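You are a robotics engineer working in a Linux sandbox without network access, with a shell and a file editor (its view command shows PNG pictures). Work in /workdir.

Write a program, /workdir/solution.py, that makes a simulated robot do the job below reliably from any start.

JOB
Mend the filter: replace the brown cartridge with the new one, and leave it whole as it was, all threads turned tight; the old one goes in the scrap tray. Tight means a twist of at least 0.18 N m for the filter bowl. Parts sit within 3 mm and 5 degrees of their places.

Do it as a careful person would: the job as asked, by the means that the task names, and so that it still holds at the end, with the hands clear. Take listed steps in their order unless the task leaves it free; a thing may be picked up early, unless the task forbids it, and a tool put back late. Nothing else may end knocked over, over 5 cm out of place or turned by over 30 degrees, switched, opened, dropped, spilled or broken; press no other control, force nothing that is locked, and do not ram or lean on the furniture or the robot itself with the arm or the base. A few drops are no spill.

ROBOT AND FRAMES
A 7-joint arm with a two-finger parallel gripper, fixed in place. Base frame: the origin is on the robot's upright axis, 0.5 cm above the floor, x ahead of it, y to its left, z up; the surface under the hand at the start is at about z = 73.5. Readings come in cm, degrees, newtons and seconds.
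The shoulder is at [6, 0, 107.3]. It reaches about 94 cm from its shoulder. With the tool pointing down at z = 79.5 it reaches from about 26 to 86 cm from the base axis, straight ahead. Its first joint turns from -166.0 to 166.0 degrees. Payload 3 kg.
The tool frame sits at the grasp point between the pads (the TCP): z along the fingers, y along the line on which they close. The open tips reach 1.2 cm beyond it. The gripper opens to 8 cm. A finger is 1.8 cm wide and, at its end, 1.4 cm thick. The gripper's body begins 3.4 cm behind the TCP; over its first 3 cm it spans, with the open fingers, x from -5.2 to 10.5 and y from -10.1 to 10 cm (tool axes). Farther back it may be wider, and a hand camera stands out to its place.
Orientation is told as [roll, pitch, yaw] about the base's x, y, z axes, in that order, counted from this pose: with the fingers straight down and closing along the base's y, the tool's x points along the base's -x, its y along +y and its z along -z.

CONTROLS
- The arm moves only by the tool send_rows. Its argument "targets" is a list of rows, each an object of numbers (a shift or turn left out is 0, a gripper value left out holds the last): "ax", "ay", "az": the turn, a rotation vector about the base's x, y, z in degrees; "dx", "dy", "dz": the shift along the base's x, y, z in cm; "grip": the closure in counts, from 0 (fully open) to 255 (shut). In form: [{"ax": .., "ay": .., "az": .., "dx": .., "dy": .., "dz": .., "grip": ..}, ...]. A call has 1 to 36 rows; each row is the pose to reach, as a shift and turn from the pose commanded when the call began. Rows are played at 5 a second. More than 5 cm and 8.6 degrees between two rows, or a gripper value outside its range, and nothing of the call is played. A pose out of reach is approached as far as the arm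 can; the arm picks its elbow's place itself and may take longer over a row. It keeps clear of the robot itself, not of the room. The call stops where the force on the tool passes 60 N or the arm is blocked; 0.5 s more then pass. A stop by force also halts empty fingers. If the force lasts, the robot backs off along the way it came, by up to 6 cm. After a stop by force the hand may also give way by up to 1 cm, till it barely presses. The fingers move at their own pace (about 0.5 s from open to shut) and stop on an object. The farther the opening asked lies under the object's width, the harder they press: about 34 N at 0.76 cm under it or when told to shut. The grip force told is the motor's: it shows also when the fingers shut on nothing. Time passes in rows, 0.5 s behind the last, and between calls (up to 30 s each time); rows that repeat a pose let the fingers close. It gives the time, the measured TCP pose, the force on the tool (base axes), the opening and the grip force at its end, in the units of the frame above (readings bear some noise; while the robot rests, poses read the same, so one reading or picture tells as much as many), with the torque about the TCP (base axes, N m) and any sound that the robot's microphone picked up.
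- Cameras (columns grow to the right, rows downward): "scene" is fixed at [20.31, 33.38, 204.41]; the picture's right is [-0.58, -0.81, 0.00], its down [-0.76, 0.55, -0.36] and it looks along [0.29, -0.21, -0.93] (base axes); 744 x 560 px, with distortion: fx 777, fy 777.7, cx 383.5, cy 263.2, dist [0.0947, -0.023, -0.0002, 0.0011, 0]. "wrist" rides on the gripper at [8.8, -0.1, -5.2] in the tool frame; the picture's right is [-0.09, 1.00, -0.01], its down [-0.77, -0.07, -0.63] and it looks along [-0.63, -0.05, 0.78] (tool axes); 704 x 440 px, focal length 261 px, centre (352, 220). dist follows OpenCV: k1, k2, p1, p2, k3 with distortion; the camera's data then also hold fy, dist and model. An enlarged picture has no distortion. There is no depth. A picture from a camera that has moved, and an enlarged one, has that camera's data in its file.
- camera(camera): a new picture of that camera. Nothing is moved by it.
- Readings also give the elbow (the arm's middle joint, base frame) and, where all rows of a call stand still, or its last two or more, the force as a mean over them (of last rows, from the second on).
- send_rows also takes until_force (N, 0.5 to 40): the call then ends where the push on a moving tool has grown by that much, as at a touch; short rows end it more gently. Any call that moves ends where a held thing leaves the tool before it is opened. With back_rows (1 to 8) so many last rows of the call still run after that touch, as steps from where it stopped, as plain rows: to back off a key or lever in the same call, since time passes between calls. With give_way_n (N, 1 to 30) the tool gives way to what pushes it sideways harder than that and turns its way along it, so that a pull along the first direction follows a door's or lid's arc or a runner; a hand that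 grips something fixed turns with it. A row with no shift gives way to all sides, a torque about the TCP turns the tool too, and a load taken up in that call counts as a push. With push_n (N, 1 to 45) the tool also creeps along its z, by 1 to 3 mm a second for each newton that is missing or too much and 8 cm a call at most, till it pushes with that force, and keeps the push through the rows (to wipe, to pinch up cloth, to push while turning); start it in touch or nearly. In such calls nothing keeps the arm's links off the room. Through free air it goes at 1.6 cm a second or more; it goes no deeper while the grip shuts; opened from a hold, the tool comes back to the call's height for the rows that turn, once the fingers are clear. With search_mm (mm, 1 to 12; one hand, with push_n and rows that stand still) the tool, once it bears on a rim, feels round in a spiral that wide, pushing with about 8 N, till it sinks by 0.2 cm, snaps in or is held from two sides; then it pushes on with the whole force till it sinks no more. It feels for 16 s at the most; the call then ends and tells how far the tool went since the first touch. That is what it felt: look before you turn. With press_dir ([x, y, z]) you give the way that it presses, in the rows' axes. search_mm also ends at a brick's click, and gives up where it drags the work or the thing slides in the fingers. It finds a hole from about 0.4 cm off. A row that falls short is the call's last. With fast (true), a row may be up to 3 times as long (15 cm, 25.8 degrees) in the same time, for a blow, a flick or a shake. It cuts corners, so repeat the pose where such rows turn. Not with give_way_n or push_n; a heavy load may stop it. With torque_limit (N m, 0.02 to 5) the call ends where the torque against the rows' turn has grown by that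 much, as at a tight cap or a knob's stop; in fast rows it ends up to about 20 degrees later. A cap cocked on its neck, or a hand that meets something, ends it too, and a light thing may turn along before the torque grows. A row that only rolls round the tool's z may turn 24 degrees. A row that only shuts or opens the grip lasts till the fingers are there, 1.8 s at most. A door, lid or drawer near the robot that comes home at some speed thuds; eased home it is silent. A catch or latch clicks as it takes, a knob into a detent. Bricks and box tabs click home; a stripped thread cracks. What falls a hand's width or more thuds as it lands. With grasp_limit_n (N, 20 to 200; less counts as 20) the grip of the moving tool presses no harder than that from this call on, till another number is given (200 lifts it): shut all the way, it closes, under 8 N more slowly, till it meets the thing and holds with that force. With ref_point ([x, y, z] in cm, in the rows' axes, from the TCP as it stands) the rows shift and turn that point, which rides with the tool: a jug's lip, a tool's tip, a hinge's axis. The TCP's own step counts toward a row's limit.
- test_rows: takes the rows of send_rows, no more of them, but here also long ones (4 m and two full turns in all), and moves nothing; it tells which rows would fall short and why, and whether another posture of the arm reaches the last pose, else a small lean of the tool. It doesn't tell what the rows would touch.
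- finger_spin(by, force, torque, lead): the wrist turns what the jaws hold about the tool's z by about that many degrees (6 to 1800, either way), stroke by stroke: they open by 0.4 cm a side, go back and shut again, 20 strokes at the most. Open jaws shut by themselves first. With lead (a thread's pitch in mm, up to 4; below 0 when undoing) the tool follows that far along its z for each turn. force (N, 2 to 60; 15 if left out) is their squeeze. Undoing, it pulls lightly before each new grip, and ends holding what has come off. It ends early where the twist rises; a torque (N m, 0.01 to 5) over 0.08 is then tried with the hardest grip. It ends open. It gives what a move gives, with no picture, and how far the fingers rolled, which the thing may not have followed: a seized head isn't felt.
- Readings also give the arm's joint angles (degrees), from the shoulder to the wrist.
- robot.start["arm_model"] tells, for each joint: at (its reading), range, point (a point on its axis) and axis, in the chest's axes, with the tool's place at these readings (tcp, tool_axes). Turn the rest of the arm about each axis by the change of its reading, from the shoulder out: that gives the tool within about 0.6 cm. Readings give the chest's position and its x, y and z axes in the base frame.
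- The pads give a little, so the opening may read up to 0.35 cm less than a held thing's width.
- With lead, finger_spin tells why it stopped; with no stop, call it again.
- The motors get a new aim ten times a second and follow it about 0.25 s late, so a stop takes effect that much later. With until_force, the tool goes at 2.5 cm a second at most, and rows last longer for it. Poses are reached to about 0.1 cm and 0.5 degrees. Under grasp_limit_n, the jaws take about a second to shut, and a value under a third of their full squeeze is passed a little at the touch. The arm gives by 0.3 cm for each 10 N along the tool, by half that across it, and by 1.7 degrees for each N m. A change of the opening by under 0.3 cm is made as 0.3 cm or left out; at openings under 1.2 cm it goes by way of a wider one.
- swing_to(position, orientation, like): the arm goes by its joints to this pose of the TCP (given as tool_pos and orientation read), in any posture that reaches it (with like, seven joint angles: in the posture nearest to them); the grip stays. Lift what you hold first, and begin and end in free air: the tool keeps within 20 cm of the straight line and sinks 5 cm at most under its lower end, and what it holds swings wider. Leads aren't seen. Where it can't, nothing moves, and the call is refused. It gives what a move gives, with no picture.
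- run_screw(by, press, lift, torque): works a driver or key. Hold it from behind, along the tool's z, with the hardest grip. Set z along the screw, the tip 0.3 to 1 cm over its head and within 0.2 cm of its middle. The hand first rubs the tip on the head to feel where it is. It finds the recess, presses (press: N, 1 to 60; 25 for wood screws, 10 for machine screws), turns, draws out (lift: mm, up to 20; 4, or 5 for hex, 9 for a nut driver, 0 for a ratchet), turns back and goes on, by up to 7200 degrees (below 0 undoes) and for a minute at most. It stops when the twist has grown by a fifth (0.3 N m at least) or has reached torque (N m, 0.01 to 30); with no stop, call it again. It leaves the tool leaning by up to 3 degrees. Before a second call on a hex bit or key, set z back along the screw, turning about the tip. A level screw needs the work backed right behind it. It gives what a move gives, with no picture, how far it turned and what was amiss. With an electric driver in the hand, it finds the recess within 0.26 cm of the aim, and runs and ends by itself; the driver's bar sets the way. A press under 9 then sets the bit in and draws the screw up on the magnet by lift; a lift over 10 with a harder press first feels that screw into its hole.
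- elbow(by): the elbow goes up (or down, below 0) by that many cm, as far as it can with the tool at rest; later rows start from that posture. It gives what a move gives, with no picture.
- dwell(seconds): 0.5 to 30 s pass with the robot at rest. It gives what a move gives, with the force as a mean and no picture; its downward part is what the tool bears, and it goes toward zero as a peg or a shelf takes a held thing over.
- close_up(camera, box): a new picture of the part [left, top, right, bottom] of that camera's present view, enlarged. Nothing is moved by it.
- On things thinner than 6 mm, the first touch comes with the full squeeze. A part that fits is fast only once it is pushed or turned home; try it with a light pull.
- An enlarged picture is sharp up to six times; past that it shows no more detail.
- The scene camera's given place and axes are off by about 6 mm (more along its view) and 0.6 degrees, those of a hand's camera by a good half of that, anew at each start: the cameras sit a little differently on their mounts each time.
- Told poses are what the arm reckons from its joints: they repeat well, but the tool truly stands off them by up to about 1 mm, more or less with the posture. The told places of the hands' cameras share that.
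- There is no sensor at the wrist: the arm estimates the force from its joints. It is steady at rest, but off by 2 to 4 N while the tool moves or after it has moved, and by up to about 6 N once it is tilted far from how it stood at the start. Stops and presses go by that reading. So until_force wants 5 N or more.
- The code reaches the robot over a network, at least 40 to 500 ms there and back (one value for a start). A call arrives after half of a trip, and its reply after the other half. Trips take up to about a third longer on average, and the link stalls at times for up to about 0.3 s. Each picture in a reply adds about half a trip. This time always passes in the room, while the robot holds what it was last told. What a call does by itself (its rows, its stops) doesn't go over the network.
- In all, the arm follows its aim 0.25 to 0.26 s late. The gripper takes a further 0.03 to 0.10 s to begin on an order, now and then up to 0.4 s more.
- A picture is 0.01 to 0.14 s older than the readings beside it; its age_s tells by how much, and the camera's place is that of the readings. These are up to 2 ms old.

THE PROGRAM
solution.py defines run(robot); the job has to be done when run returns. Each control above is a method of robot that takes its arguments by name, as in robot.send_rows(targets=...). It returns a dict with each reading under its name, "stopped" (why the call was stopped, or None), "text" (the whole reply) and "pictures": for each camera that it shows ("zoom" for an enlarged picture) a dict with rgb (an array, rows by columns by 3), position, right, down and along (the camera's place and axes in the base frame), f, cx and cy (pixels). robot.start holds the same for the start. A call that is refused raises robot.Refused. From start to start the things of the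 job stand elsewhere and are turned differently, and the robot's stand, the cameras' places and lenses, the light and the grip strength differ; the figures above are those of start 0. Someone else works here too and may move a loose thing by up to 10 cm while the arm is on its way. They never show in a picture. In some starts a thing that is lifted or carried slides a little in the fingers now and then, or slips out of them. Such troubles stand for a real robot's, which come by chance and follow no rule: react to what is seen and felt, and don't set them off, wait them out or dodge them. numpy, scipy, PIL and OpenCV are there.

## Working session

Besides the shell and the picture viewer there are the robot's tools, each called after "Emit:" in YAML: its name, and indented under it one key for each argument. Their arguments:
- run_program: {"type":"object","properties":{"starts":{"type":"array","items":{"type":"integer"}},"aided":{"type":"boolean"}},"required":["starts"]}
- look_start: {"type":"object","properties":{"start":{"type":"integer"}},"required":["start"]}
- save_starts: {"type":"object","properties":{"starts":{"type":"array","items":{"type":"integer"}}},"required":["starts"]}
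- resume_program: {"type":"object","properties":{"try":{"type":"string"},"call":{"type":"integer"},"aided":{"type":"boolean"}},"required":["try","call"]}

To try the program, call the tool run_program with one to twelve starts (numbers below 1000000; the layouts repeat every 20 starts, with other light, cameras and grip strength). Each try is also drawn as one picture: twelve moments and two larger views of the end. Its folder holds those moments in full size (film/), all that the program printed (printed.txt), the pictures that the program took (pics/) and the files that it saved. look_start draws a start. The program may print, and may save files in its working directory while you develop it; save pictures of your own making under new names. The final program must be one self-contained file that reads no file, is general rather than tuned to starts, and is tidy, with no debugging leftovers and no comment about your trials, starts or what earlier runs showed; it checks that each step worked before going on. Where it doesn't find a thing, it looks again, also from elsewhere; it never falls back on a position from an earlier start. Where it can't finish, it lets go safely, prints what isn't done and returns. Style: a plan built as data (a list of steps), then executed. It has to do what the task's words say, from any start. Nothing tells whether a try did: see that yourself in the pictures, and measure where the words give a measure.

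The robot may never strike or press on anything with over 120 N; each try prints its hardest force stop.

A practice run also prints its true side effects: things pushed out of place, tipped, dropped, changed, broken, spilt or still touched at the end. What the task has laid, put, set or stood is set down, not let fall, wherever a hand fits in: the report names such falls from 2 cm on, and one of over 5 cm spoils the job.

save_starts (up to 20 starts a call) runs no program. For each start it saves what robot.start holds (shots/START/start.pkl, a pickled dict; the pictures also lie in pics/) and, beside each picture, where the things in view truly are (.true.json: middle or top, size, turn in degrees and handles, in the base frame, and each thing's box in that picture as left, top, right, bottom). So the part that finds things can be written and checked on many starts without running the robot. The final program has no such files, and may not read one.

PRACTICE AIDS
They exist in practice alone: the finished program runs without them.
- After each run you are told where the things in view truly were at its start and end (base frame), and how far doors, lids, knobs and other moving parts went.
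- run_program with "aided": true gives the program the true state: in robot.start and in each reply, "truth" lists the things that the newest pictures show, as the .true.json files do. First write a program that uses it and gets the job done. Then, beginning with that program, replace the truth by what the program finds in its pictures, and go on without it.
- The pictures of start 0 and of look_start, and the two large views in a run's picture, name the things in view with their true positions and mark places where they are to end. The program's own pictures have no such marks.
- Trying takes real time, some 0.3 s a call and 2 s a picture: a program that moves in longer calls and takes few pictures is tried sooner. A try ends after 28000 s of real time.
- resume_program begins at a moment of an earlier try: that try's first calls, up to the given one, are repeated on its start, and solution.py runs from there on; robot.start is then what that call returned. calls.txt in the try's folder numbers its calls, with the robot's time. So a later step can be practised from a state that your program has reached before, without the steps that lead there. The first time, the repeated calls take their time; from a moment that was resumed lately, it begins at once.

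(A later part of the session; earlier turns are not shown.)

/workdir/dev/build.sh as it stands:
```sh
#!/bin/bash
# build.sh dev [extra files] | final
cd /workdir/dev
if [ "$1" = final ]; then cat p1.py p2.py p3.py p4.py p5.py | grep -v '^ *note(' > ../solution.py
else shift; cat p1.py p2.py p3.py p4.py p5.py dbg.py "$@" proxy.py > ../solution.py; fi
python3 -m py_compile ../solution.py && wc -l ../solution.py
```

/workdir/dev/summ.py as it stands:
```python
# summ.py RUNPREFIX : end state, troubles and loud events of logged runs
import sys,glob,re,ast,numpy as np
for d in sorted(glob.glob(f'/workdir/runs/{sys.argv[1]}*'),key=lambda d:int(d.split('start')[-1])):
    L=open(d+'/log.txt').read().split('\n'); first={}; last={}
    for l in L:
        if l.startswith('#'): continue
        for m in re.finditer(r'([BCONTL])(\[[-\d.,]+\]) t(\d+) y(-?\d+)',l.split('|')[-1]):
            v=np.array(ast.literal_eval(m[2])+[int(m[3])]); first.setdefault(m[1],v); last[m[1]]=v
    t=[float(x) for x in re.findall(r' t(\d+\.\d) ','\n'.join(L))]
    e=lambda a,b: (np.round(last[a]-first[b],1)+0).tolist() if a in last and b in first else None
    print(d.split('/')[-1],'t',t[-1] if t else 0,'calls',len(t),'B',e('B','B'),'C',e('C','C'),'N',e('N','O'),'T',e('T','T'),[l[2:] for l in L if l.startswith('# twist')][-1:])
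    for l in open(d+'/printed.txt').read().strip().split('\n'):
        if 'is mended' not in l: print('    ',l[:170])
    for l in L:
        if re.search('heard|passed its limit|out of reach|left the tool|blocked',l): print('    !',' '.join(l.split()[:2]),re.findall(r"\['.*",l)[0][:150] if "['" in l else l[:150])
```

Emit:
run_program:
  starts: [81,85,88,89,26,57,53,72,41,50]
  aided: true

```text
start 81: the program ran to its end; ended at 577 s after 290 calls; force stops 0; side effects: none; picture: runs/041_start81/film.png
truly, at the start (base frame, cm): new cartridge middle [49.5, -44.3, 78.1], turned -69.0 degrees; cartridge cover middle [58.4, -24.1, 86.2], turned -104.0 degrees; filter bowl middle [58.4, -24.1, 84.2], turned -104.0 degrees; brown cartridge middle [58.4, -24.1, 82.1], turned -104.0 degrees; scrap tray top [61.7, 0.4, 74.8], turned -117.0 degrees
truly, at the end (base frame, cm): new cartridge middle [58.4, -24.1, 82.1], turned -63.0 degrees; cartridge cover middle [58.4, -24.1, 86.2], turned -100.0 degrees; filter bowl middle [58.4, -24.1, 84.2], turned -58.0 degrees; brown cartridge middle [62.1, 0.5, 78.5], turned -73.0 degrees; scrap tray top [61.7, 0.4, 74.8], turned -117.0 degrees; scrap tray middle [61.7, 0.4, 76.2], turned -117.0 degrees
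Trying to put the brown cartridge in the scrap tray: the brown cartridge slipped out of the fingers.
The filter is mended.

start 85: the program ran to its end; ended at 566 s after 265 calls; force stops 0; side effects: none; picture: runs/041_start85/film.png
truly, at the start (base frame, cm): new cartridge middle [78.7, 23.2, 77.1], turned -103.0 degrees; cartridge cover middle [60.6, 36.7, 85.3], turned -41.0 degrees; filter bowl middle [60.6, 36.7, 83.2], turned -41.0 degrees; brown cartridge middle [60.6, 36.7, 81.1], turned -41.0 degrees; scrap tray top [40.0, 53.1, 73.8], turned -27.0 degrees
truly, at the end (base frame, cm): new cartridge middle [60.6, 36.7, 81.1], turned -56.0 degrees; cartridge cover middle [60.6, 36.7, 85.3], turned -26.0 degrees; filter bowl middle [60.6, 36.7, 83.2], turned -55.0 degrees; brown cartridge middle [40.1, 53.3, 77.5], turned -48.0 degrees; scrap tray top [40.0, 53.1, 73.8], turned -27.0 degrees; scrap tray middle [40.0, 53.1, 75.2], turned -27.0 degrees
The filter is mended.

start 88: the program ran to its end; ended at 445 s after 253 calls; force stops 0; side effects: none; picture: runs/041_start88/film.png
truly, at the start (base frame, cm): new cartridge middle [78.6, 26.2, 77.5], turned -41.0 degrees; cartridge cover middle [66.5, 39.4, 86.0], turned -46.0 degrees; filter bowl middle [66.5, 39.4, 83.8], turned -46.0 degrees; brown cartridge middle [66.5, 39.4, 81.6], turned -46.0 degrees; scrap tray top [49.1, 55.9, 74.0], turned -47.0 degrees
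truly, at the end (base frame, cm): new cartridge middle [66.5, 39.4, 81.6], turned -27.0 degrees; cartridge cover middle [66.5, 39.5, 86.0], turned -41.0 degrees; filter bowl middle [66.5, 39.4, 83.8], turned 14.0 degrees; brown cartridge middle [49.1, 55.9, 77.9], turned -11.0 degrees; scrap tray top [49.1, 55.9, 74.0], turned -47.0 degrees; scrap tray middle [49.1, 55.9, 75.3], turned -47.0 degrees
The filter is mended.

start 89: the program ran to its end; ended at 482 s after 283 calls; force stops 0; side effects: none; picture: runs/041_start89/film.png
truly, at the start (base frame, cm): new cartridge middle [59.8, 27.1, 77.5], turned 118.0 degrees; cartridge cover middle [53.2, 42.0, 85.6], turned -46.0 degrees; filter bowl middle [53.2, 42.0, 83.5], turned -46.0 degrees; brown cartridge middle [53.2, 42.0, 81.5], turned -46.0 degrees; scrap tray top [35.9, 57.3, 74.2], turned -41.0 degrees; scrap tray middle [35.9, 57.3, 75.6], turned -41.0 degrees
truly, at the end (base frame, cm): new cartridge middle [53.2, 42.0, 81.5], turned 118.0 degrees; cartridge cover middle [53.2, 42.0, 85.6], turned -35.0 degrees; filter bowl middle [53.2, 42.0, 83.5], turned 20.0 degrees; brown cartridge middle [36.0, 57.4, 77.9], turned 0.0 degrees; scrap tray top [35.9, 57.3, 74.2], turned -41.0 degrees; scrap tray middle [35.9, 57.3, 75.6], turned -41.0 degrees
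Trying to put the bowl back on: the filter bowl slipped out of the fingers.
The filter is mended.

start 26: the program ran to its end; ended at 465 s after 266 calls; force stops 0; side effects: none; picture: runs/041_start26/film.png
truly, at the start (base frame, cm): new cartridge middle [77.7, 6.2, 77.1], turned 1.0 degrees; cartridge cover middle [75.8, 27.3, 84.7], turned -54.0 degrees; filter bowl middle [75.8, 27.3, 82.8], turned -54.0 degrees; brown cartridge middle [75.8, 27.3, 80.8], turned -54.0 degrees; scrap tray top [60.6, 45.0, 74.1], turned -55.0 degrees
truly, at the end (base frame, cm): new cartridge middle [75.8, 27.3, 80.8], turned 2.0 degrees; cartridge cover middle [75.8, 27.4, 84.7], turned -54.0 degrees; filter bowl middle [75.8, 27.3, 82.8], turned -86.0 degrees; brown cartridge middle [60.7, 45.0, 77.5], turned -16.0 degrees; scrap tray top [60.6, 45.0, 74.1], turned -55.0 degrees; scrap tray middle [60.6, 45.0, 75.4], turned -55.0 degrees
The filter is mended.

start 57: the program ran to its end; ended at 523 s after 273 calls; force stops 0; side effects: none; picture: runs/041_start57/film.png
truly, at the start (base frame, cm): new cartridge middle [75.5, 36.0, 78.0], turned 114.0 degrees; cartridge cover middle [54.5, 44.8, 86.7], turned -39.0 degrees; filter bowl middle [54.5, 44.8, 84.5], turned -39.0 degrees; brown cartridge middle [54.5, 44.8, 82.3], turned -39.0 degrees; scrap tray top [34.0, 62.1, 74.4], turned -53.0 degrees; scrap tray middle [34.0, 62.1, 75.8], turned -53.0 degrees
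truly, at the end (base frame, cm): new cartridge middle [54.5, 44.7, 82.3], turned 129.0 degrees; cartridge cover middle [54.5, 44.7, 86.7], turned -45.0 degrees; filter bowl middle [54.5, 44.8, 84.5], turned -38.0 degrees; brown cartridge middle [34.0, 62.1, 78.4], turned -15.0 degrees; scrap tray top [34.0, 62.1, 74.4], turned -53.0 degrees; scrap tray middle [34.0, 62.1, 75.8], turned -53.0 degrees
The filter is mended.

start 53: the program ran to its end; ended at 438 s after 248 calls; force stops 0; side effects: none; picture: runs/041_start53/film.png
truly, at the start (base frame, cm): new cartridge middle [53.9, -40.4, 78.0], turned 35.0 degrees; cartridge cover middle [63.8, -12.6, 86.3], turned -87.0 degrees; filter bowl middle [63.8, -12.6, 84.2], turned -87.0 degrees; brown cartridge middle [63.8, -12.6, 82.1], turned -87.0 degrees; scrap tray top [63.3, 9.6, 74.6], turned -74.0 degrees
truly, at the end (base frame, cm): new cartridge middle [63.8, -12.6, 82.1], turned 33.0 degrees; cartridge cover middle [63.8, -12.6, 86.3], turned -88.0 degrees; filter bowl middle [63.8, -12.6, 84.2], turned -107.0 degrees; brown cartridge middle [63.4, 9.7, 78.4], turned -35.0 degrees; scrap tray top [63.3, 9.6, 74.6], turned -74.0 degrees; scrap tray middle [63.3, 9.6, 75.9], turned -74.0 degrees
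The filter is mended.

start 72: the program ran to its end; ended at 441 s after 250 calls; force stops 0; side effects: none; picture: runs/041_start72/film.png
truly, at the start (base frame, cm): new cartridge middle [69.9, 39.2, 77.2], turned -1.0 degrees; cartridge cover middle [54.7, 54.2, 85.7], turned -42.0 degrees; filter bowl middle [54.7, 54.2, 83.5], turned -42.0 degrees; brown cartridge middle [54.7, 54.2, 81.4], turned -42.0 degrees; scrap tray top [36.3, 71.2, 73.8], turned -48.0 degrees
truly, at the end (base frame, cm): new cartridge middle [54.6, 54.2, 81.4], turned 16.0 degrees; cartridge cover middle [54.7, 54.3, 85.7], turned -42.0 degrees; filter bowl middle [54.7, 54.2, 83.5], turned -96.0 degrees; brown cartridge middle [36.3, 71.2, 77.6], turned -23.0 degrees; scrap tray top [36.3, 71.2, 73.8], turned -48.0 degrees; scrap tray middle [36.3, 71.2, 75.1], turned -48.0 degrees
The filter is mended.

start 41: the program ran to its end; ended at 479 s after 272 calls; force stops 0; side effects: none; picture: runs/041_start41/film.png
truly, at the start (base frame, cm): new cartridge middle [49.5, -44.3, 78.1], turned -69.0 degrees; cartridge cover middle [58.4, -24.1, 86.2], turned -104.0 degrees; filter bowl middle [58.4, -24.1, 84.2], turned -104.0 degrees; brown cartridge middle [58.4, -24.1, 82.1], turned -104.0 degrees; scrap tray top [61.7, 0.4, 74.8], turned -117.0 degrees; scrap tray middle [61.7, 0.4, 76.2], turned -117.0 degrees
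truly, at the end (base frame, cm): new cartridge middle [58.3, -24.1, 82.1], turned -63.0 degrees; cartridge cover middle [58.4, -24.1, 86.2], turned -99.0 degrees; filter bowl middle [58.4, -24.1, 84.2], turned -56.0 degrees; brown cartridge middle [62.0, 0.4, 78.5], turned -68.0 degrees; scrap tray top [61.7, 0.4, 74.8], turned -117.0 degrees; scrap tray middle [61.7, 0.4, 76.2], turned -117.0 degrees
The filter is mended.

start 50: the program ran to its end; ended at 483 s after 278 calls; force stops 0; side effects: none; picture: runs/041_start50/film.png
truly, at the start (base frame, cm): new cartridge middle [47.3, -48.2, 78.0], turned 79.0 degrees; cartridge cover middle [55.5, -30.3, 85.6], turned -101.0 degrees; filter bowl middle [55.5, -30.3, 83.6], turned -101.0 degrees; brown cartridge middle [55.5, -30.3, 81.7], turned -101.0 degrees; scrap tray top [61.0, -4.5, 74.9], turned -106.0 degrees; scrap tray middle [61.0, -4.5, 76.4], turned -106.0 degrees
truly, at the end (base frame, cm): new cartridge middle [55.4, -30.4, 81.7], turned 97.0 degrees; cartridge cover middle [55.5, -30.3, 85.6], turned -107.0 degrees; filter bowl middle [55.5, -30.3, 83.6], turned -103.0 degrees; brown cartridge middle [61.3, -4.4, 78.4], turned -75.0 degrees; scrap tray top [61.1, -4.5, 74.9], turned -106.0 degrees; scrap tray middle [61.1, -4.5, 76.4], turned -106.0 degrees
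The filter is mended.
```

```bash
cd /workdir && python3 dev/summ.py 041 | cut -c1-220; cd dev && ./build.sh final && cd .. && (python3 -m pyflakes solution.py || true); grep -n "note\b" solution.py; awk 'length>118{print FILENAME": "FNR": "length}' solution.py; python3 - <<'EOF'
import ast,re,collections
src=open('/workdir/solution.py').read(); t=ast.parse(src)
names=collections.Counter(re.findall(r'[A-Za-z_]\w*',src))
for n in ast.walk(t):
    if isinstance(n,(ast.FunctionDef,ast.ClassDef)) and names[n.name]<2: print('unused def',n.name)
    if isinstance(n,ast.FunctionDef):
        st={x.id for x in ast.walk(n) if isinstance(x,ast.Name) and isinstance(x.ctx,ast.Store)}|{a.arg for a in n.args.args}
        ld={x.id for x in ast.walk(n) if isinstance(x,ast.Name) and isinstance(x.ctx,ast.Load)}
        u=st-ld-{'_','self'}
        if u: print('unused local',n.name,u)
for n in t.body:
    if isinstance(n,ast.Assign):
        for x in ast.walk(n.targets[0]):
            if isinstance(x,ast.Name) and names[x.id]<2: print('unused global',x.id)
EOF
```

```text
041_start26 t 464.5 calls 268 B [0.0, 0.0, 0.0, 0.0] C [0.0, 0.1, 0.0, 0.0] N [0.0, 0.0, 0.0, 0.0] T [0.0, 0.0, 0.0, 0.0] ['twist 1.26 0.24 ']
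041_start41 t 479.4 calls 274 B [0.0, 0.0, 0.0, 0.0] C [0.0, 0.0, 0.0, 0.0] N [-0.1, 0.0, 0.0, 0.0] T [0.0, 0.0, 0.0, 0.0] ['twist 1.05 -0.04 ']
041_start50 t 483.1 calls 279 B [0.0, 0.0, 0.0, 0.0] C [0.0, 0.0, 0.0, 0.0] N [-0.1, -0.1, 0.0, 0.0] T [0.1, 0.0, 0.0, 0.0] ['twist 1.03 0.06 ']
041_start53 t 437.8 calls 250 B [0.0, 0.0, 0.0, 0.0] C [0.0, 0.0, 0.0, 0.0] N [0.0, 0.0, 0.0, 0.0] T [0.0, 0.0, 0.0, 0.0] ['twist 0.65 0.08 ']
041_start57 t 523.3 calls 274 B [0.0, 0.0, 0.0, 0.0] C [0.0, -0.1, 0.0, 0.0] N [0.0, -0.1, 0.0, 0.0] T [0.0, 0.0, 0.0, 0.0] ['twist 0.97 0.0 ']
041_start72 t 440.7 calls 251 B [0.0, 0.0, 0.0, 0.0] C [0.0, 0.1, 0.0, 0.0] N [-0.1, 0.0, 0.0, 0.0] T [0.0, 0.0, 0.0, 0.0] ['twist 0.62 0.02 ']
041_start81 t 577.1 calls 294 B [0.0, 0.0, 0.0, 0.0] C [0.0, 0.0, 0.0, 0.0] N [0.0, 0.0, 0.0, 0.0] T [0.0, 0.0, 0.0, 0.0] ['twist 0.79 0.0 ']
     Trying to put the brown cartridge in the scrap tray: the brown cartridge slipped out of the fingers.
    ! 125 scrap_old/lift_off/rise ['stopped in row 4: the held thing left the tool; the commanded pose is now the me'] | O[58.4,-24.1,82.1] t0 y-107
041_start85 t 565.8 calls 266 B [0.0, 0.0, 0.0, 0.0] C [0.0, 0.0, 0.0, 0.0] N [0.0, 0.0, 0.0, 0.0] T [0.0, 0.0, 0.0, 0.0] ['twist 0.84 0.06 ']
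041_start88 t 444.7 calls 254 B [0.0, 0.0, 0.0, 0.0] C [0.0, 0.1, 0.0, 0.0] N [0.0, 0.0, 0.0, 0.0] T [0.0, 0.0, 0.0, 0.0] ['twist 0.71 0.03 ']
041_start89 t 481.6 calls 284 B [0.0, 0.0, 0.0, 0.0] C [0.0, 0.0, 0.0, 0.0] N [0.0, 0.0, 0.0, 0.0] T [0.0, 0.0, 0.0, 0.0] ['twist 0.7 -0.14 ']
     Trying to put the bowl back on: the filter bowl slipped out of the fingers.
    ! 194 fit_load/lift_off/rise ['stopped in row 2: the held thing left the tool; the commanded pose is now the me'] | B[45.7,29.7,79.6] t1 y15
1603 ../solution.py
python3.13: No module named pyflakes
```

Emit:
run_program:
  starts: [200,201,202,203,204,205,206,207,208,209,210,211]

```text
start 200: the program ran to its end; ended at 487 s after 264 calls; force stops 0; side effects: none; picture: runs/042_start200/film.png
truly, at the start (base frame, cm): new cartridge middle [70.5, -9.7, 77.0], turned -154.0 degrees; cartridge cover middle [64.8, 6.3, 84.6], turned -77.0 degrees; filter bowl middle [64.8, 6.3, 82.6], turned -77.0 degrees; brown cartridge middle [64.8, 6.3, 80.7], turned -77.0 degrees; scrap tray top [57.8, 30.9, 73.9], turned -90.0 degrees
truly, at the end (base frame, cm): new cartridge middle [64.8, 6.3, 80.7], turned -169.0 degrees; cartridge cover middle [64.8, 6.3, 84.6], turned -76.0 degrees; filter bowl middle [64.8, 6.3, 82.6], turned -153.0 degrees; brown cartridge middle [58.0, 30.9, 77.4], turned -103.0 degrees; scrap tray top [57.8, 30.9, 73.9], turned -90.0 degrees; scrap tray middle [57.8, 30.9, 75.2], turned -90.0 degrees
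The filter is mended.

start 201: the program ran to its end; ended at 482 s after 274 calls; force stops 0; side effects: none; picture: runs/042_start201/film.png
truly, at the start (base frame, cm): new cartridge middle [49.5, -44.3, 78.1], turned -69.0 degrees; cartridge cover middle [58.4, -24.1, 86.2], turned -104.0 degrees; filter bowl middle [58.4, -24.1, 84.2], turned -104.0 degrees; brown cartridge middle [58.4, -24.1, 82.1], turned -104.0 degrees; scrap tray top [61.7, 0.4, 74.8], turned -117.0 degrees
truly, at the end (base frame, cm): new cartridge middle [58.4, -24.1, 82.1], turned -63.0 degrees; cartridge cover middle [58.4, -24.1, 86.2], turned -98.0 degrees; filter bowl middle [58.4, -24.1, 84.2], turned -57.0 degrees; brown cartridge middle [62.0, 0.5, 78.5], turned -69.0 degrees; scrap tray top [61.7, 0.4, 74.8], turned -117.0 degrees; scrap tray middle [61.7, 0.4, 76.2], turned -117.0 degrees
The filter is mended.

start 202: the program ran to its end; ended at 491 s after 271 calls; force stops 0; side effects: none; picture: runs/042_start202/film.png
truly, at the start (base frame, cm): new cartridge middle [67.5, 19.5, 78.2], turned -11.0 degrees; cartridge cover middle [60.3, 43.8, 85.8], turned -50.0 degrees; filter bowl middle [60.3, 43.8, 83.9], turned -50.0 degrees; brown cartridge middle [60.3, 43.8, 81.9], turned -50.0 degrees; scrap tray top [43.0, 61.1, 75.1], turned -59.0 degrees
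truly, at the end (base frame, cm): new cartridge middle [60.3, 43.8, 81.9], turned 40.0 degrees; cartridge cover middle [60.3, 43.8, 85.8], turned -49.0 degrees; filter bowl middle [60.3, 43.8, 83.9], turned -113.0 degrees; brown cartridge middle [43.0, 61.1, 78.6], turned -49.0 degrees; scrap tray top [43.0, 61.1, 75.1], turned -59.0 degrees; scrap tray middle [43.0, 61.1, 76.5], turned -59.0 degrees; leaflet middle [77.5, 59.2, 87.0], turned -51.0 degrees
The filter is mended.

start 203: the program ran to its end; ended at 554 s after 285 calls; force stops 0; side effects: none; picture: runs/042_start203/film.png
truly, at the start (base frame, cm): new cartridge middle [82.5, 7.2, 77.9], turned -119.0 degrees; cartridge cover middle [74.5, 24.0, 86.7], turned -55.0 degrees; filter bowl middle [74.5, 24.0, 84.4], turned -55.0 degrees; brown cartridge middle [74.5, 24.0, 82.2], turned -55.0 degrees; scrap tray top [62.8, 42.9, 74.3], turned -39.0 degrees; scrap tray middle [62.8, 42.9, 75.6], turned -39.0 degrees
truly, at the end (base frame, cm): new cartridge middle [74.4, 24.0, 82.2], turned -75.0 degrees; cartridge cover middle [74.5, 24.0, 86.7], turned -56.0 degrees; filter bowl middle [74.5, 24.0, 84.4], turned -90.0 degrees; brown cartridge middle [62.8, 42.9, 78.3], turned -58.0 degrees; scrap tray top [62.8, 42.9, 74.3], turned -39.0 degrees; scrap tray middle [62.8, 42.9, 75.6], turned -39.0 degrees; leaflet middle [94.3, 33.4, 87.1], turned -59.0 degrees
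Trying to put the bowl back on: the filter bowl slipped out of the fingers.
The filter is mended.

start 204: the program ran to its end; ended at 507 s after 260 calls; force stops 0; side effects: none; picture: runs/042_start204/film.png
truly, at the start (base frame, cm): new cartridge middle [74.0, 31.4, 77.7], turned 158.0 degrees; cartridge cover middle [62.8, 30.8, 86.0], turned -58.0 degrees; filter bowl middle [62.8, 30.8, 83.8], turned -58.0 degrees; brown cartridge middle [62.8, 30.8, 81.7], turned -58.0 degrees; scrap tray top [51.8, 51.1, 74.3], turned -56.0 degrees
truly, at the end (base frame, cm): new cartridge middle [62.8, 30.8, 81.7], turned 177.0 degrees; cartridge cover middle [62.8, 30.8, 86.0], turned -57.0 degrees; filter bowl middle [62.8, 30.8, 83.8], turned 15.0 degrees; brown cartridge middle [51.9, 51.3, 78.1], turned -33.0 degrees; scrap tray top [51.8, 51.1, 74.3], turned -56.0 degrees; scrap tray middle [51.8, 51.1, 75.7], turned -56.0 degrees
The filter is mended.

start 205: the program ran to its end; ended at 492 s after 264 calls; force stops 0; side effects: none; picture: runs/042_start205/film.png
truly, at the start (base frame, cm): new cartridge middle [78.7, 23.2, 77.1], turned -103.0 degrees; cartridge cover middle [60.6, 36.7, 85.3], turned -41.0 degrees; filter bowl middle [60.6, 36.7, 83.2], turned -41.0 degrees; brown cartridge middle [60.6, 36.7, 81.1], turned -41.0 degrees; scrap tray top [40.0, 53.1, 73.8], turned -27.0 degrees
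truly, at the end (base frame, cm): new cartridge middle [60.6, 36.8, 81.1], turned -56.0 degrees; cartridge cover middle [60.6, 36.8, 85.3], turned -41.0 degrees; filter bowl middle [60.6, 36.7, 83.2], turned -54.0 degrees; brown cartridge middle [40.1, 53.2, 77.5], turned -48.0 degrees; scrap tray top [40.0, 53.1, 73.8], turned -27.0 degrees; scrap tray middle [40.0, 53.1, 75.2], turned -27.0 degrees
The filter is mended.

start 206: the program ran to its end; ended at 485 s after 274 calls; force stops 0; side effects: none; picture: runs/042_start206/film.png
truly, at the start (base frame, cm): new cartridge middle [77.7, 6.2, 77.1], turned 1.0 degrees; cartridge cover middle [75.7, 27.3, 84.7], turned -54.0 degrees; filter bowl middle [75.7, 27.3, 82.8], turned -54.0 degrees; brown cartridge middle [75.7, 27.3, 80.8], turned -54.0 degrees; scrap tray top [60.6, 45.0, 74.1], turned -55.0 degrees
truly, at the end (base frame, cm): new cartridge middle [75.8, 27.3, 80.8], turned 3.0 degrees; cartridge cover middle [75.8, 27.3, 84.7], turned -58.0 degrees; filter bowl middle [75.7, 27.3, 82.8], turned -100.0 degrees; brown cartridge middle [60.6, 45.0, 77.5], turned -16.0 degrees; scrap tray top [60.6, 45.0, 74.1], turned -55.0 degrees; scrap tray middle [60.6, 45.0, 75.4], turned -55.0 degrees
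The filter is mended.

start 207: the program ran to its end; ended at 437 s after 267 calls; force stops 0; side effects: none; picture: runs/042_start207/film.png
truly, at the start (base frame, cm): new cartridge middle [74.3, -1.4, 78.1], turned -101.0 degrees; cartridge cover middle [62.6, -3.6, 85.9], turned -90.0 degrees; filter bowl middle [62.6, -3.6, 83.9], turned -90.0 degrees; brown cartridge middle [62.6, -3.6, 81.9], turned -90.0 degrees; scrap tray top [63.4, 21.7, 74.9], turned -109.0 degrees
truly, at the end (base frame, cm): new cartridge middle [62.6, -3.7, 81.9], turned -75.0 degrees; cartridge cover middle [62.6, -3.7, 85.8], turned -90.0 degrees; filter bowl middle [62.6, -3.6, 83.9], turned 167.0 degrees; brown cartridge middle [63.5, 21.7, 78.5], turned -61.0 degrees; scrap tray top [63.4, 21.7, 74.9], turned -109.0 degrees; scrap tray middle [63.4, 21.7, 76.3], turned -109.0 degrees
The filter is mended.

start 208: the program ran to its end; ended at 478 s after 250 calls; force stops 0; side effects: none; picture: runs/042_start208/film.png
truly, at the start (base frame, cm): new cartridge middle [78.6, 26.2, 77.5], turned -41.0 degrees; cartridge cover middle [66.5, 39.4, 86.0], turned -46.0 degrees; filter bowl middle [66.5, 39.4, 83.8], turned -46.0 degrees; brown cartridge middle [66.5, 39.4, 81.6], turned -46.0 degrees; scrap tray top [49.1, 55.9, 74.0], turned -47.0 degrees
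truly, at the end (base frame, cm): new cartridge middle [66.6, 39.5, 81.6], turned -28.0 degrees; cartridge cover middle [66.6, 39.5, 86.0], turned -40.0 degrees; filter bowl middle [66.5, 39.4, 83.8], turned 26.0 degrees; brown cartridge middle [49.1, 56.0, 77.9], turned -11.0 degrees; scrap tray top [49.1, 55.9, 74.0], turned -47.0 degrees; scrap tray middle [49.1, 55.9, 75.3], turned -47.0 degrees
The filter is mended.

start 209: the program ran to its end; ended at 487 s after 260 calls; force stops 0; side effects: none; picture: runs/042_start209/film.png
truly, at the start (base frame, cm): new cartridge middle [59.8, 27.1, 77.5], turned 118.0 degrees; cartridge cover middle [53.2, 42.0, 85.6], turned -46.0 degrees; filter bowl middle [53.2, 42.0, 83.5], turned -46.0 degrees; brown cartridge middle [53.2, 42.0, 81.5], turned -46.0 degrees; scrap tray top [35.9, 57.3, 74.2], turned -41.0 degrees
truly, at the end (base frame, cm): new cartridge middle [53.2, 42.0, 81.5], turned 118.0 degrees; cartridge cover middle [53.2, 42.0, 85.6], turned -45.0 degrees; filter bowl middle [53.2, 42.0, 83.5], turned 16.0 degrees; brown cartridge middle [35.9, 57.5, 77.9], turned 10.0 degrees; scrap tray top [35.9, 57.3, 74.2], turned -41.0 degrees; scrap tray middle [35.9, 57.3, 75.6], turned -41.0 degrees
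The filter is mended.

start 210: the program ran to its end; ended at 461 s after 280 calls; force stops 0; side effects: none; picture: runs/042_start210/film.png
truly, at the start (base frame, cm): new cartridge middle [47.3, -48.2, 78.0], turned 79.0 degrees; cartridge cover middle [55.4, -30.3, 85.6], turned -101.0 degrees; filter bowl middle [55.4, -30.3, 83.6], turned -101.0 degrees; brown cartridge middle [55.4, -30.3, 81.7], turned -101.0 degrees; scrap tray top [61.0, -4.5, 74.9], turned -106.0 degrees
truly, at the end (base frame, cm): new cartridge middle [55.4, -30.4, 81.7], turned 97.0 degrees; cartridge cover middle [55.4, -30.4, 85.6], turned -107.0 degrees; filter bowl middle [55.4, -30.3, 83.6], turned -99.0 degrees; brown cartridge middle [61.4, -4.5, 78.4], turned -75.0 degrees; scrap tray top [61.0, -4.5, 74.9], turned -106.0 degrees; scrap tray middle [61.0, -4.5, 76.4], turned -106.0 degrees
The filter is mended.

start 211: the program ran to its end; ended at 487 s after 280 calls; force stops 0; side effects: none; picture: runs/042_start211/film.png
truly, at the start (base frame, cm): new cartridge middle [76.9, 25.5, 77.6], turned 123.0 degrees; cartridge cover middle [64.5, 37.2, 86.3], turned -45.0 degrees; filter bowl middle [64.5, 37.2, 84.0], turned -45.0 degrees; brown cartridge middle [64.5, 37.2, 81.8], turned -45.0 degrees; scrap tray top [45.2, 54.4, 74.0], turned -41.0 degrees
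truly, at the end (base frame, cm): new cartridge middle [64.6, 37.3, 81.8], turned 106.0 degrees; cartridge cover middle [64.7, 37.3, 86.3], turned -45.0 degrees; filter bowl middle [64.5, 37.2, 84.0], turned -15.0 degrees; brown cartridge middle [45.2, 54.6, 78.0], turned -22.0 degrees; scrap tray top [45.2, 54.4, 74.0], turned -41.0 degrees; scrap tray middle [45.2, 54.4, 75.3], turned -41.0 degrees; leaflet middle [74.5, 60.7, 86.0], turned -37.0 degrees
Trying to put the bowl back on: the filter bowl slipped out of the fingers.
The filter is mended.
```

```bash
cd /workdir && cat dev/p1.py dev/p2.py dev/p3.py dev/p4.py dev/p5.py | grep -v '^ *note(' | cmp - solution.py && echo "final build in place"; ls runs/042_start203; tail -32 runs/042_start203/calls.txt | cut -c1-220
```

```text
final build in place
calls.txt
film
film.png
pics
printed.txt
solution.py
254 482.7 s send_rows
255 483.9 s send_rows
256 485.0 s send_rows
257 487.7 s send_rows
258 488.1 s camera
259 489.4 s send_rows
260 491.4 s send_rows
261 499.4 s send_rows
262 505.1 s send_rows
263 506.3 s send_rows
264 507.4 s send_rows
265 509.8 s send_rows
266 510.2 s camera
267 511.5 s send_rows
268 513.6 s send_rows
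269 521.6 s send_rows
270 527.3 s send_rows
271 528.5 s send_rows
272 529.6 s send_rows
273 532.0 s send_rows
274 532.3 s camera
275 533.6 s send_rows
276 535.7 s send_rows
277 541.0 s send_rows
278 542.0 s send_rows
279 543.2 s send_rows
280 544.5 s send_rows
281 544.8 s camera
282 546.3 s send_rows
283 550.0 s send_rows
284 550.3 s camera
285 553.4 s send_rows
```

View /workdir/runs/042_start203/film.png

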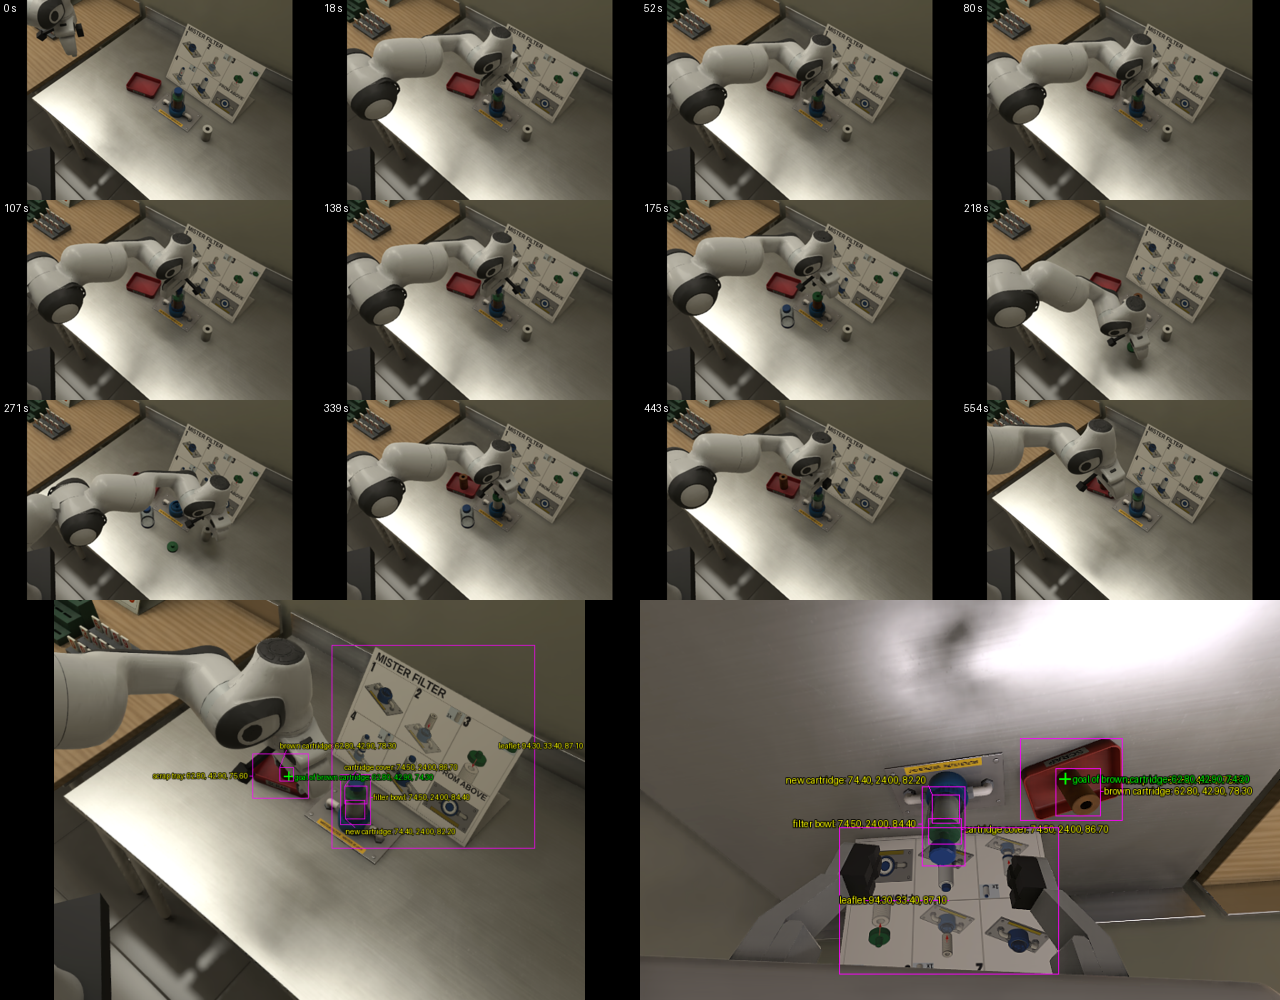

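Emit:
run_program:
  starts: [212,213,214,215,216,217,218,219,4321,58709,77015,903448]

```text
start 212: the program ran to its end; ended at 493 s after 253 calls; force stops 0; side effects: none; picture: runs/043_start212/film.png
truly, at the start (base frame, cm): new cartridge middle [69.9, 39.2, 77.2], turned -1.0 degrees; cartridge cover middle [54.7, 54.2, 85.7], turned -42.0 degrees; filter bowl middle [54.7, 54.2, 83.5], turned -42.0 degrees; brown cartridge middle [54.7, 54.2, 81.4], turned -42.0 degrees; scrap tray top [36.3, 71.2, 73.8], turned -48.0 degrees
truly, at the end (base frame, cm): new cartridge middle [54.7, 54.2, 81.4], turned 31.0 degrees; cartridge cover middle [54.8, 54.3, 85.7], turned -41.0 degrees; filter bowl middle [54.7, 54.2, 83.5], turned -89.0 degrees; brown cartridge middle [36.4, 71.2, 77.6], turned -41.0 degrees; scrap tray top [36.3, 71.2, 73.8], turned -48.0 degrees; scrap tray middle [36.3, 71.2, 75.1], turned -48.0 degrees
The filter is mended.

start 213: the program ran to its end; ended at 508 s after 260 calls; force stops 0; side effects: none; picture: runs/043_start213/film.png
truly, at the start (base frame, cm): new cartridge middle [53.9, -40.4, 78.0], turned 35.0 degrees; cartridge cover middle [63.8, -12.6, 86.2], turned -87.0 degrees; filter bowl middle [63.8, -12.6, 84.1], turned -87.0 degrees; brown cartridge middle [63.8, -12.6, 82.0], turned -87.0 degrees; scrap tray top [63.3, 9.6, 74.6], turned -74.0 degrees; scrap tray middle [63.3, 9.6, 76.0], turned -74.0 degrees
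truly, at the end (base frame, cm): new cartridge middle [63.8, -12.6, 82.0], turned 47.0 degrees; cartridge cover middle [63.9, -12.6, 86.2], turned -87.0 degrees; filter bowl middle [63.8, -12.6, 84.1], turned -25.0 degrees; brown cartridge middle [63.6, 9.6, 78.4], turned -45.0 degrees; scrap tray top [63.3, 9.6, 74.6], turned -74.0 degrees; scrap tray middle [63.3, 9.6, 76.0], turned -74.0 degrees
The filter is mended.

start 214: the program ran to its end; ended at 462 s after 267 calls; force stops 0; side effects: none; picture: runs/043_start214/film.png
truly, at the start (base frame, cm): new cartridge middle [64.7, 14.8, 76.6], turned -9.0 degrees; cartridge cover middle [72.1, 28.0, 84.3], turned -53.0 degrees; filter bowl middle [72.1, 28.0, 82.3], turned -53.0 degrees; brown cartridge middle [72.1, 28.0, 80.3], turned -53.0 degrees; scrap tray top [56.6, 47.1, 73.5], turned -69.0 degrees
truly, at the end (base frame, cm): new cartridge middle [72.0, 28.0, 80.3], turned 35.0 degrees; cartridge cover middle [72.0, 28.0, 84.3], turned -53.0 degrees; filter bowl middle [72.1, 28.0, 82.3], turned -53.0 degrees; brown cartridge middle [56.8, 47.4, 77.0], turned -43.0 degrees; scrap tray top [56.6, 47.1, 73.5], turned -69.0 degrees; scrap tray middle [56.6, 47.1, 74.9], turned -69.0 degrees; leaflet middle [95.4, 31.9, 86.7], turned -44.0 degrees
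The filter is mended.

start 215: the program ran to its end; ended at 494 s after 260 calls; force stops 0; side effects: none; picture: runs/043_start215/film.png
truly, at the start (base frame, cm): new cartridge middle [76.1, 41.3, 77.1], turned 136.0 degrees; cartridge cover middle [70.9, 34.0, 85.4], turned -49.0 degrees; filter bowl middle [70.9, 34.0, 83.3], turned -49.0 degrees; brown cartridge middle [70.9, 34.0, 81.1], turned -49.0 degrees; scrap tray top [53.1, 51.1, 73.7], turned -50.0 degrees
truly, at the end (base frame, cm): new cartridge middle [70.9, 34.0, 81.1], turned 138.0 degrees; cartridge cover middle [70.9, 34.1, 85.4], turned -48.0 degrees; filter bowl middle [70.9, 34.0, 83.3], turned 4.0 degrees; brown cartridge middle [53.2, 51.4, 77.5], turned -28.0 degrees; scrap tray top [53.1, 51.1, 73.7], turned -50.0 degrees; scrap tray middle [53.1, 51.1, 75.1], turned -50.0 degrees
The filter is mended.

start 216: the program ran to its end; ended at 466 s after 281 calls; force stops 0; side effects: none; picture: runs/043_start216/film.png
truly, at the start (base frame, cm): new cartridge middle [63.1, 32.5, 77.4], turned 30.0 degrees; cartridge cover middle [53.3, 49.9, 85.4], turned -31.0 degrees; filter bowl middle [53.3, 49.9, 83.4], turned -31.0 degrees; brown cartridge middle [53.3, 49.9, 81.3], turned -31.0 degrees; scrap tray top [32.3, 61.3, 74.1], turned -46.0 degrees; scrap tray middle [32.3, 61.3, 75.4], turned -46.0 degrees
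truly, at the end (base frame, cm): new cartridge middle [53.3, 49.9, 81.3], turned 17.0 degrees; cartridge cover middle [53.3, 49.9, 85.4], turned -31.0 degrees; filter bowl middle [53.3, 49.9, 83.4], turned -17.0 degrees; brown cartridge middle [32.2, 61.3, 77.8], turned 9.0 degrees; scrap tray top [32.3, 61.3, 74.1], turned -46.0 degrees; scrap tray middle [32.3, 61.3, 75.4], turned -46.0 degrees; leaflet middle [69.8, 58.9, 87.1], turned -32.0 degrees
The filter is mended.

start 217: the program ran to its end; ended at 492 s after 260 calls; force stops 0; side effects: none; picture: runs/043_start217/film.png
truly, at the start (base frame, cm): new cartridge middle [75.5, 36.0, 77.8], turned 114.0 degrees; cartridge cover middle [54.5, 44.8, 86.0], turned -39.0 degrees; filter bowl middle [54.5, 44.8, 83.9], turned -39.0 degrees; brown cartridge middle [54.5, 44.8, 81.8], turned -39.0 degrees; scrap tray top [34.0, 62.1, 74.4], turned -53.0 degrees
truly, at the end (base frame, cm): new cartridge middle [54.4, 44.8, 81.8], turned 159.0 degrees; cartridge cover middle [54.4, 44.8, 86.0], turned -37.0 degrees; filter bowl middle [54.5, 44.8, 83.9], turned 24.0 degrees; brown cartridge middle [33.9, 62.2, 78.2], turned -50.0 degrees; scrap tray top [34.0, 62.1, 74.4], turned -53.0 degrees; scrap tray middle [34.0, 62.1, 75.8], turned -53.0 degrees
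The filter is mended.

start 218: the program ran to its end; ended at 469 s after 246 calls; force stops 0; side effects: none; picture: runs/043_start218/film.png
truly, at the start (base frame, cm): new cartridge middle [23.1, 76.7, 77.5], turned -173.0 degrees; cartridge cover middle [24.3, 65.8, 85.3], turned -11.0 degrees; filter bowl middle [24.3, 65.8, 83.3], turned -11.0 degrees; brown cartridge middle [24.3, 65.8, 81.3], turned -11.0 degrees; scrap tray top [1.0, 68.8, 74.4], turned -25.0 degrees
truly, at the end (base frame, cm): new cartridge middle [24.3, 65.9, 81.3], turned 168.0 degrees; cartridge cover middle [24.3, 65.9, 85.3], turned -11.0 degrees; filter bowl middle [24.3, 65.8, 83.3], turned 8.0 degrees; brown cartridge middle [1.0, 68.8, 77.9], turned 19.0 degrees; scrap tray top [1.0, 68.8, 74.4], turned -25.0 degrees; scrap tray middle [1.0, 68.8, 75.7], turned -25.0 degrees
The filter is mended.

start 219: the program ran to its end; ended at 442 s after 252 calls; force stops 0; side effects: none; picture: runs/043_start219/film.png
truly, at the start (base frame, cm): new cartridge middle [20.7, -77.1, 78.0], turned 96.0 degrees; cartridge cover middle [27.7, -63.4, 85.8], turned -144.0 degrees; filter bowl middle [27.7, -63.4, 83.8], turned -144.0 degrees; brown cartridge middle [27.7, -63.4, 81.8], turned -144.0 degrees; scrap tray top [47.5, -47.1, 74.8], turned -157.0 degrees
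truly, at the end (base frame, cm): new cartridge middle [27.7, -63.5, 81.8], turned 115.0 degrees; cartridge cover middle [27.8, -63.5, 85.8], turned -144.0 degrees; filter bowl middle [27.7, -63.4, 83.8], turned -112.0 degrees; brown cartridge middle [47.7, -47.3, 78.4], turned -142.0 degrees; scrap tray top [47.5, -47.1, 74.8], turned -157.0 degrees; scrap tray middle [47.5, -47.1, 76.3], turned -157.0 degrees
The filter is mended.

start 4321: the program ran to its end; ended at 482 s after 273 calls; force stops 0; side effects: none; picture: runs/043_start4321/film.png
truly, at the start (base frame, cm): new cartridge middle [49.5, -44.3, 78.1], turned -69.0 degrees; cartridge cover middle [58.4, -24.1, 86.2], turned -104.0 degrees; filter bowl middle [58.4, -24.1, 84.2], turned -104.0 degrees; brown cartridge middle [58.4, -24.1, 82.1], turned -104.0 degrees; scrap tray top [61.7, 0.4, 74.8], turned -117.0 degrees
truly, at the end (base frame, cm): new cartridge middle [58.4, -24.1, 82.1], turned -63.0 degrees; cartridge cover middle [58.4, -24.1, 86.2], turned -99.0 degrees; filter bowl middle [58.4, -24.1, 84.2], turned -57.0 degrees; brown cartridge middle [62.1, 0.4, 78.5], turned -69.0 degrees; scrap tray top [61.7, 0.4, 74.8], turned -117.0 degrees; scrap tray middle [61.7, 0.4, 76.2], turned -117.0 degrees
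The filter is mended.

start 58709: the program ran to its end; ended at 576 s after 298 calls; force stops 0; side effects: none; picture: runs/043_start58709/film.png
truly, at the start (base frame, cm): new cartridge middle [59.8, 27.1, 77.5], turned 118.0 degrees; cartridge cover middle [53.2, 42.0, 85.6], turned -46.0 degrees; filter bowl middle [53.2, 42.0, 83.5], turned -46.0 degrees; brown cartridge middle [53.2, 42.0, 81.5], turned -46.0 degrees; scrap tray top [35.9, 57.3, 74.2], turned -41.0 degrees
truly, at the end (base frame, cm): new cartridge middle [53.2, 42.0, 81.5], turned -63.0 degrees; cartridge cover middle [53.2, 42.0, 85.6], turned -46.0 degrees; filter bowl middle [53.2, 42.0, 83.5], turned 22.0 degrees; brown cartridge middle [36.0, 57.4, 77.9], turned 9.0 degrees; scrap tray top [35.9, 57.3, 74.2], turned -41.0 degrees; scrap tray middle [35.9, 57.3, 75.6], turned -41.0 degrees
Trying to put the new cartridge in: the new cartridge slipped out of the fingers.
The filter is mended.

start 77015: the program ran to its end; ended at 494 s after 272 calls; force stops 0; side effects: none; picture: runs/043_start77015/film.png
truly, at the start (base frame, cm): new cartridge middle [76.1, 41.3, 77.1], turned 136.0 degrees; cartridge cover middle [70.9, 34.0, 85.4], turned -49.0 degrees; filter bowl middle [70.9, 34.0, 83.3], turned -49.0 degrees; brown cartridge middle [70.9, 34.0, 81.1], turned -49.0 degrees; scrap tray top [53.1, 51.1, 73.7], turned -50.0 degrees; scrap tray middle [53.1, 51.1, 75.1], turned -50.0 degrees
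truly, at the end (base frame, cm): new cartridge middle [70.9, 34.0, 81.1], turned 72.0 degrees; cartridge cover middle [70.9, 33.9, 85.4], turned -51.0 degrees; filter bowl middle [70.9, 34.0, 83.3], turned 3.0 degrees; brown cartridge middle [53.3, 51.3, 77.5], turned -28.0 degrees; scrap tray top [53.1, 51.1, 73.7], turned -50.0 degrees; scrap tray middle [53.1, 51.1, 75.1], turned -50.0 degrees
Trying to put the new cartridge in: the new cartridge is not where it was.
The filter is mended.

start 903448: the program ran to its end; ended at 453 s after 271 calls; force stops 0; side effects: none; picture: runs/043_start903448/film.png
truly, at the start (base frame, cm): new cartridge middle [78.6, 26.2, 77.5], turned -41.0 degrees; cartridge cover middle [66.5, 39.4, 86.0], turned -46.0 degrees; filter bowl middle [66.5, 39.4, 83.8], turned -46.0 degrees; brown cartridge middle [66.5, 39.4, 81.6], turned -46.0 degrees; scrap tray top [49.1, 55.9, 74.0], turned -47.0 degrees
truly, at the end (base frame, cm): new cartridge middle [66.6, 39.5, 81.6], turned -28.0 degrees; cartridge cover middle [66.6, 39.5, 86.0], turned -26.0 degrees; filter bowl middle [66.5, 39.4, 83.8], turned 27.0 degrees; brown cartridge middle [49.1, 55.9, 77.9], turned -11.0 degrees; scrap tray top [49.1, 55.9, 74.0], turned -47.0 degrees; scrap tray middle [49.1, 55.9, 75.3], turned -47.0 degrees
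Trying to put the cover back on: the cartridge cover is not where it was.
The filter is mended.
```

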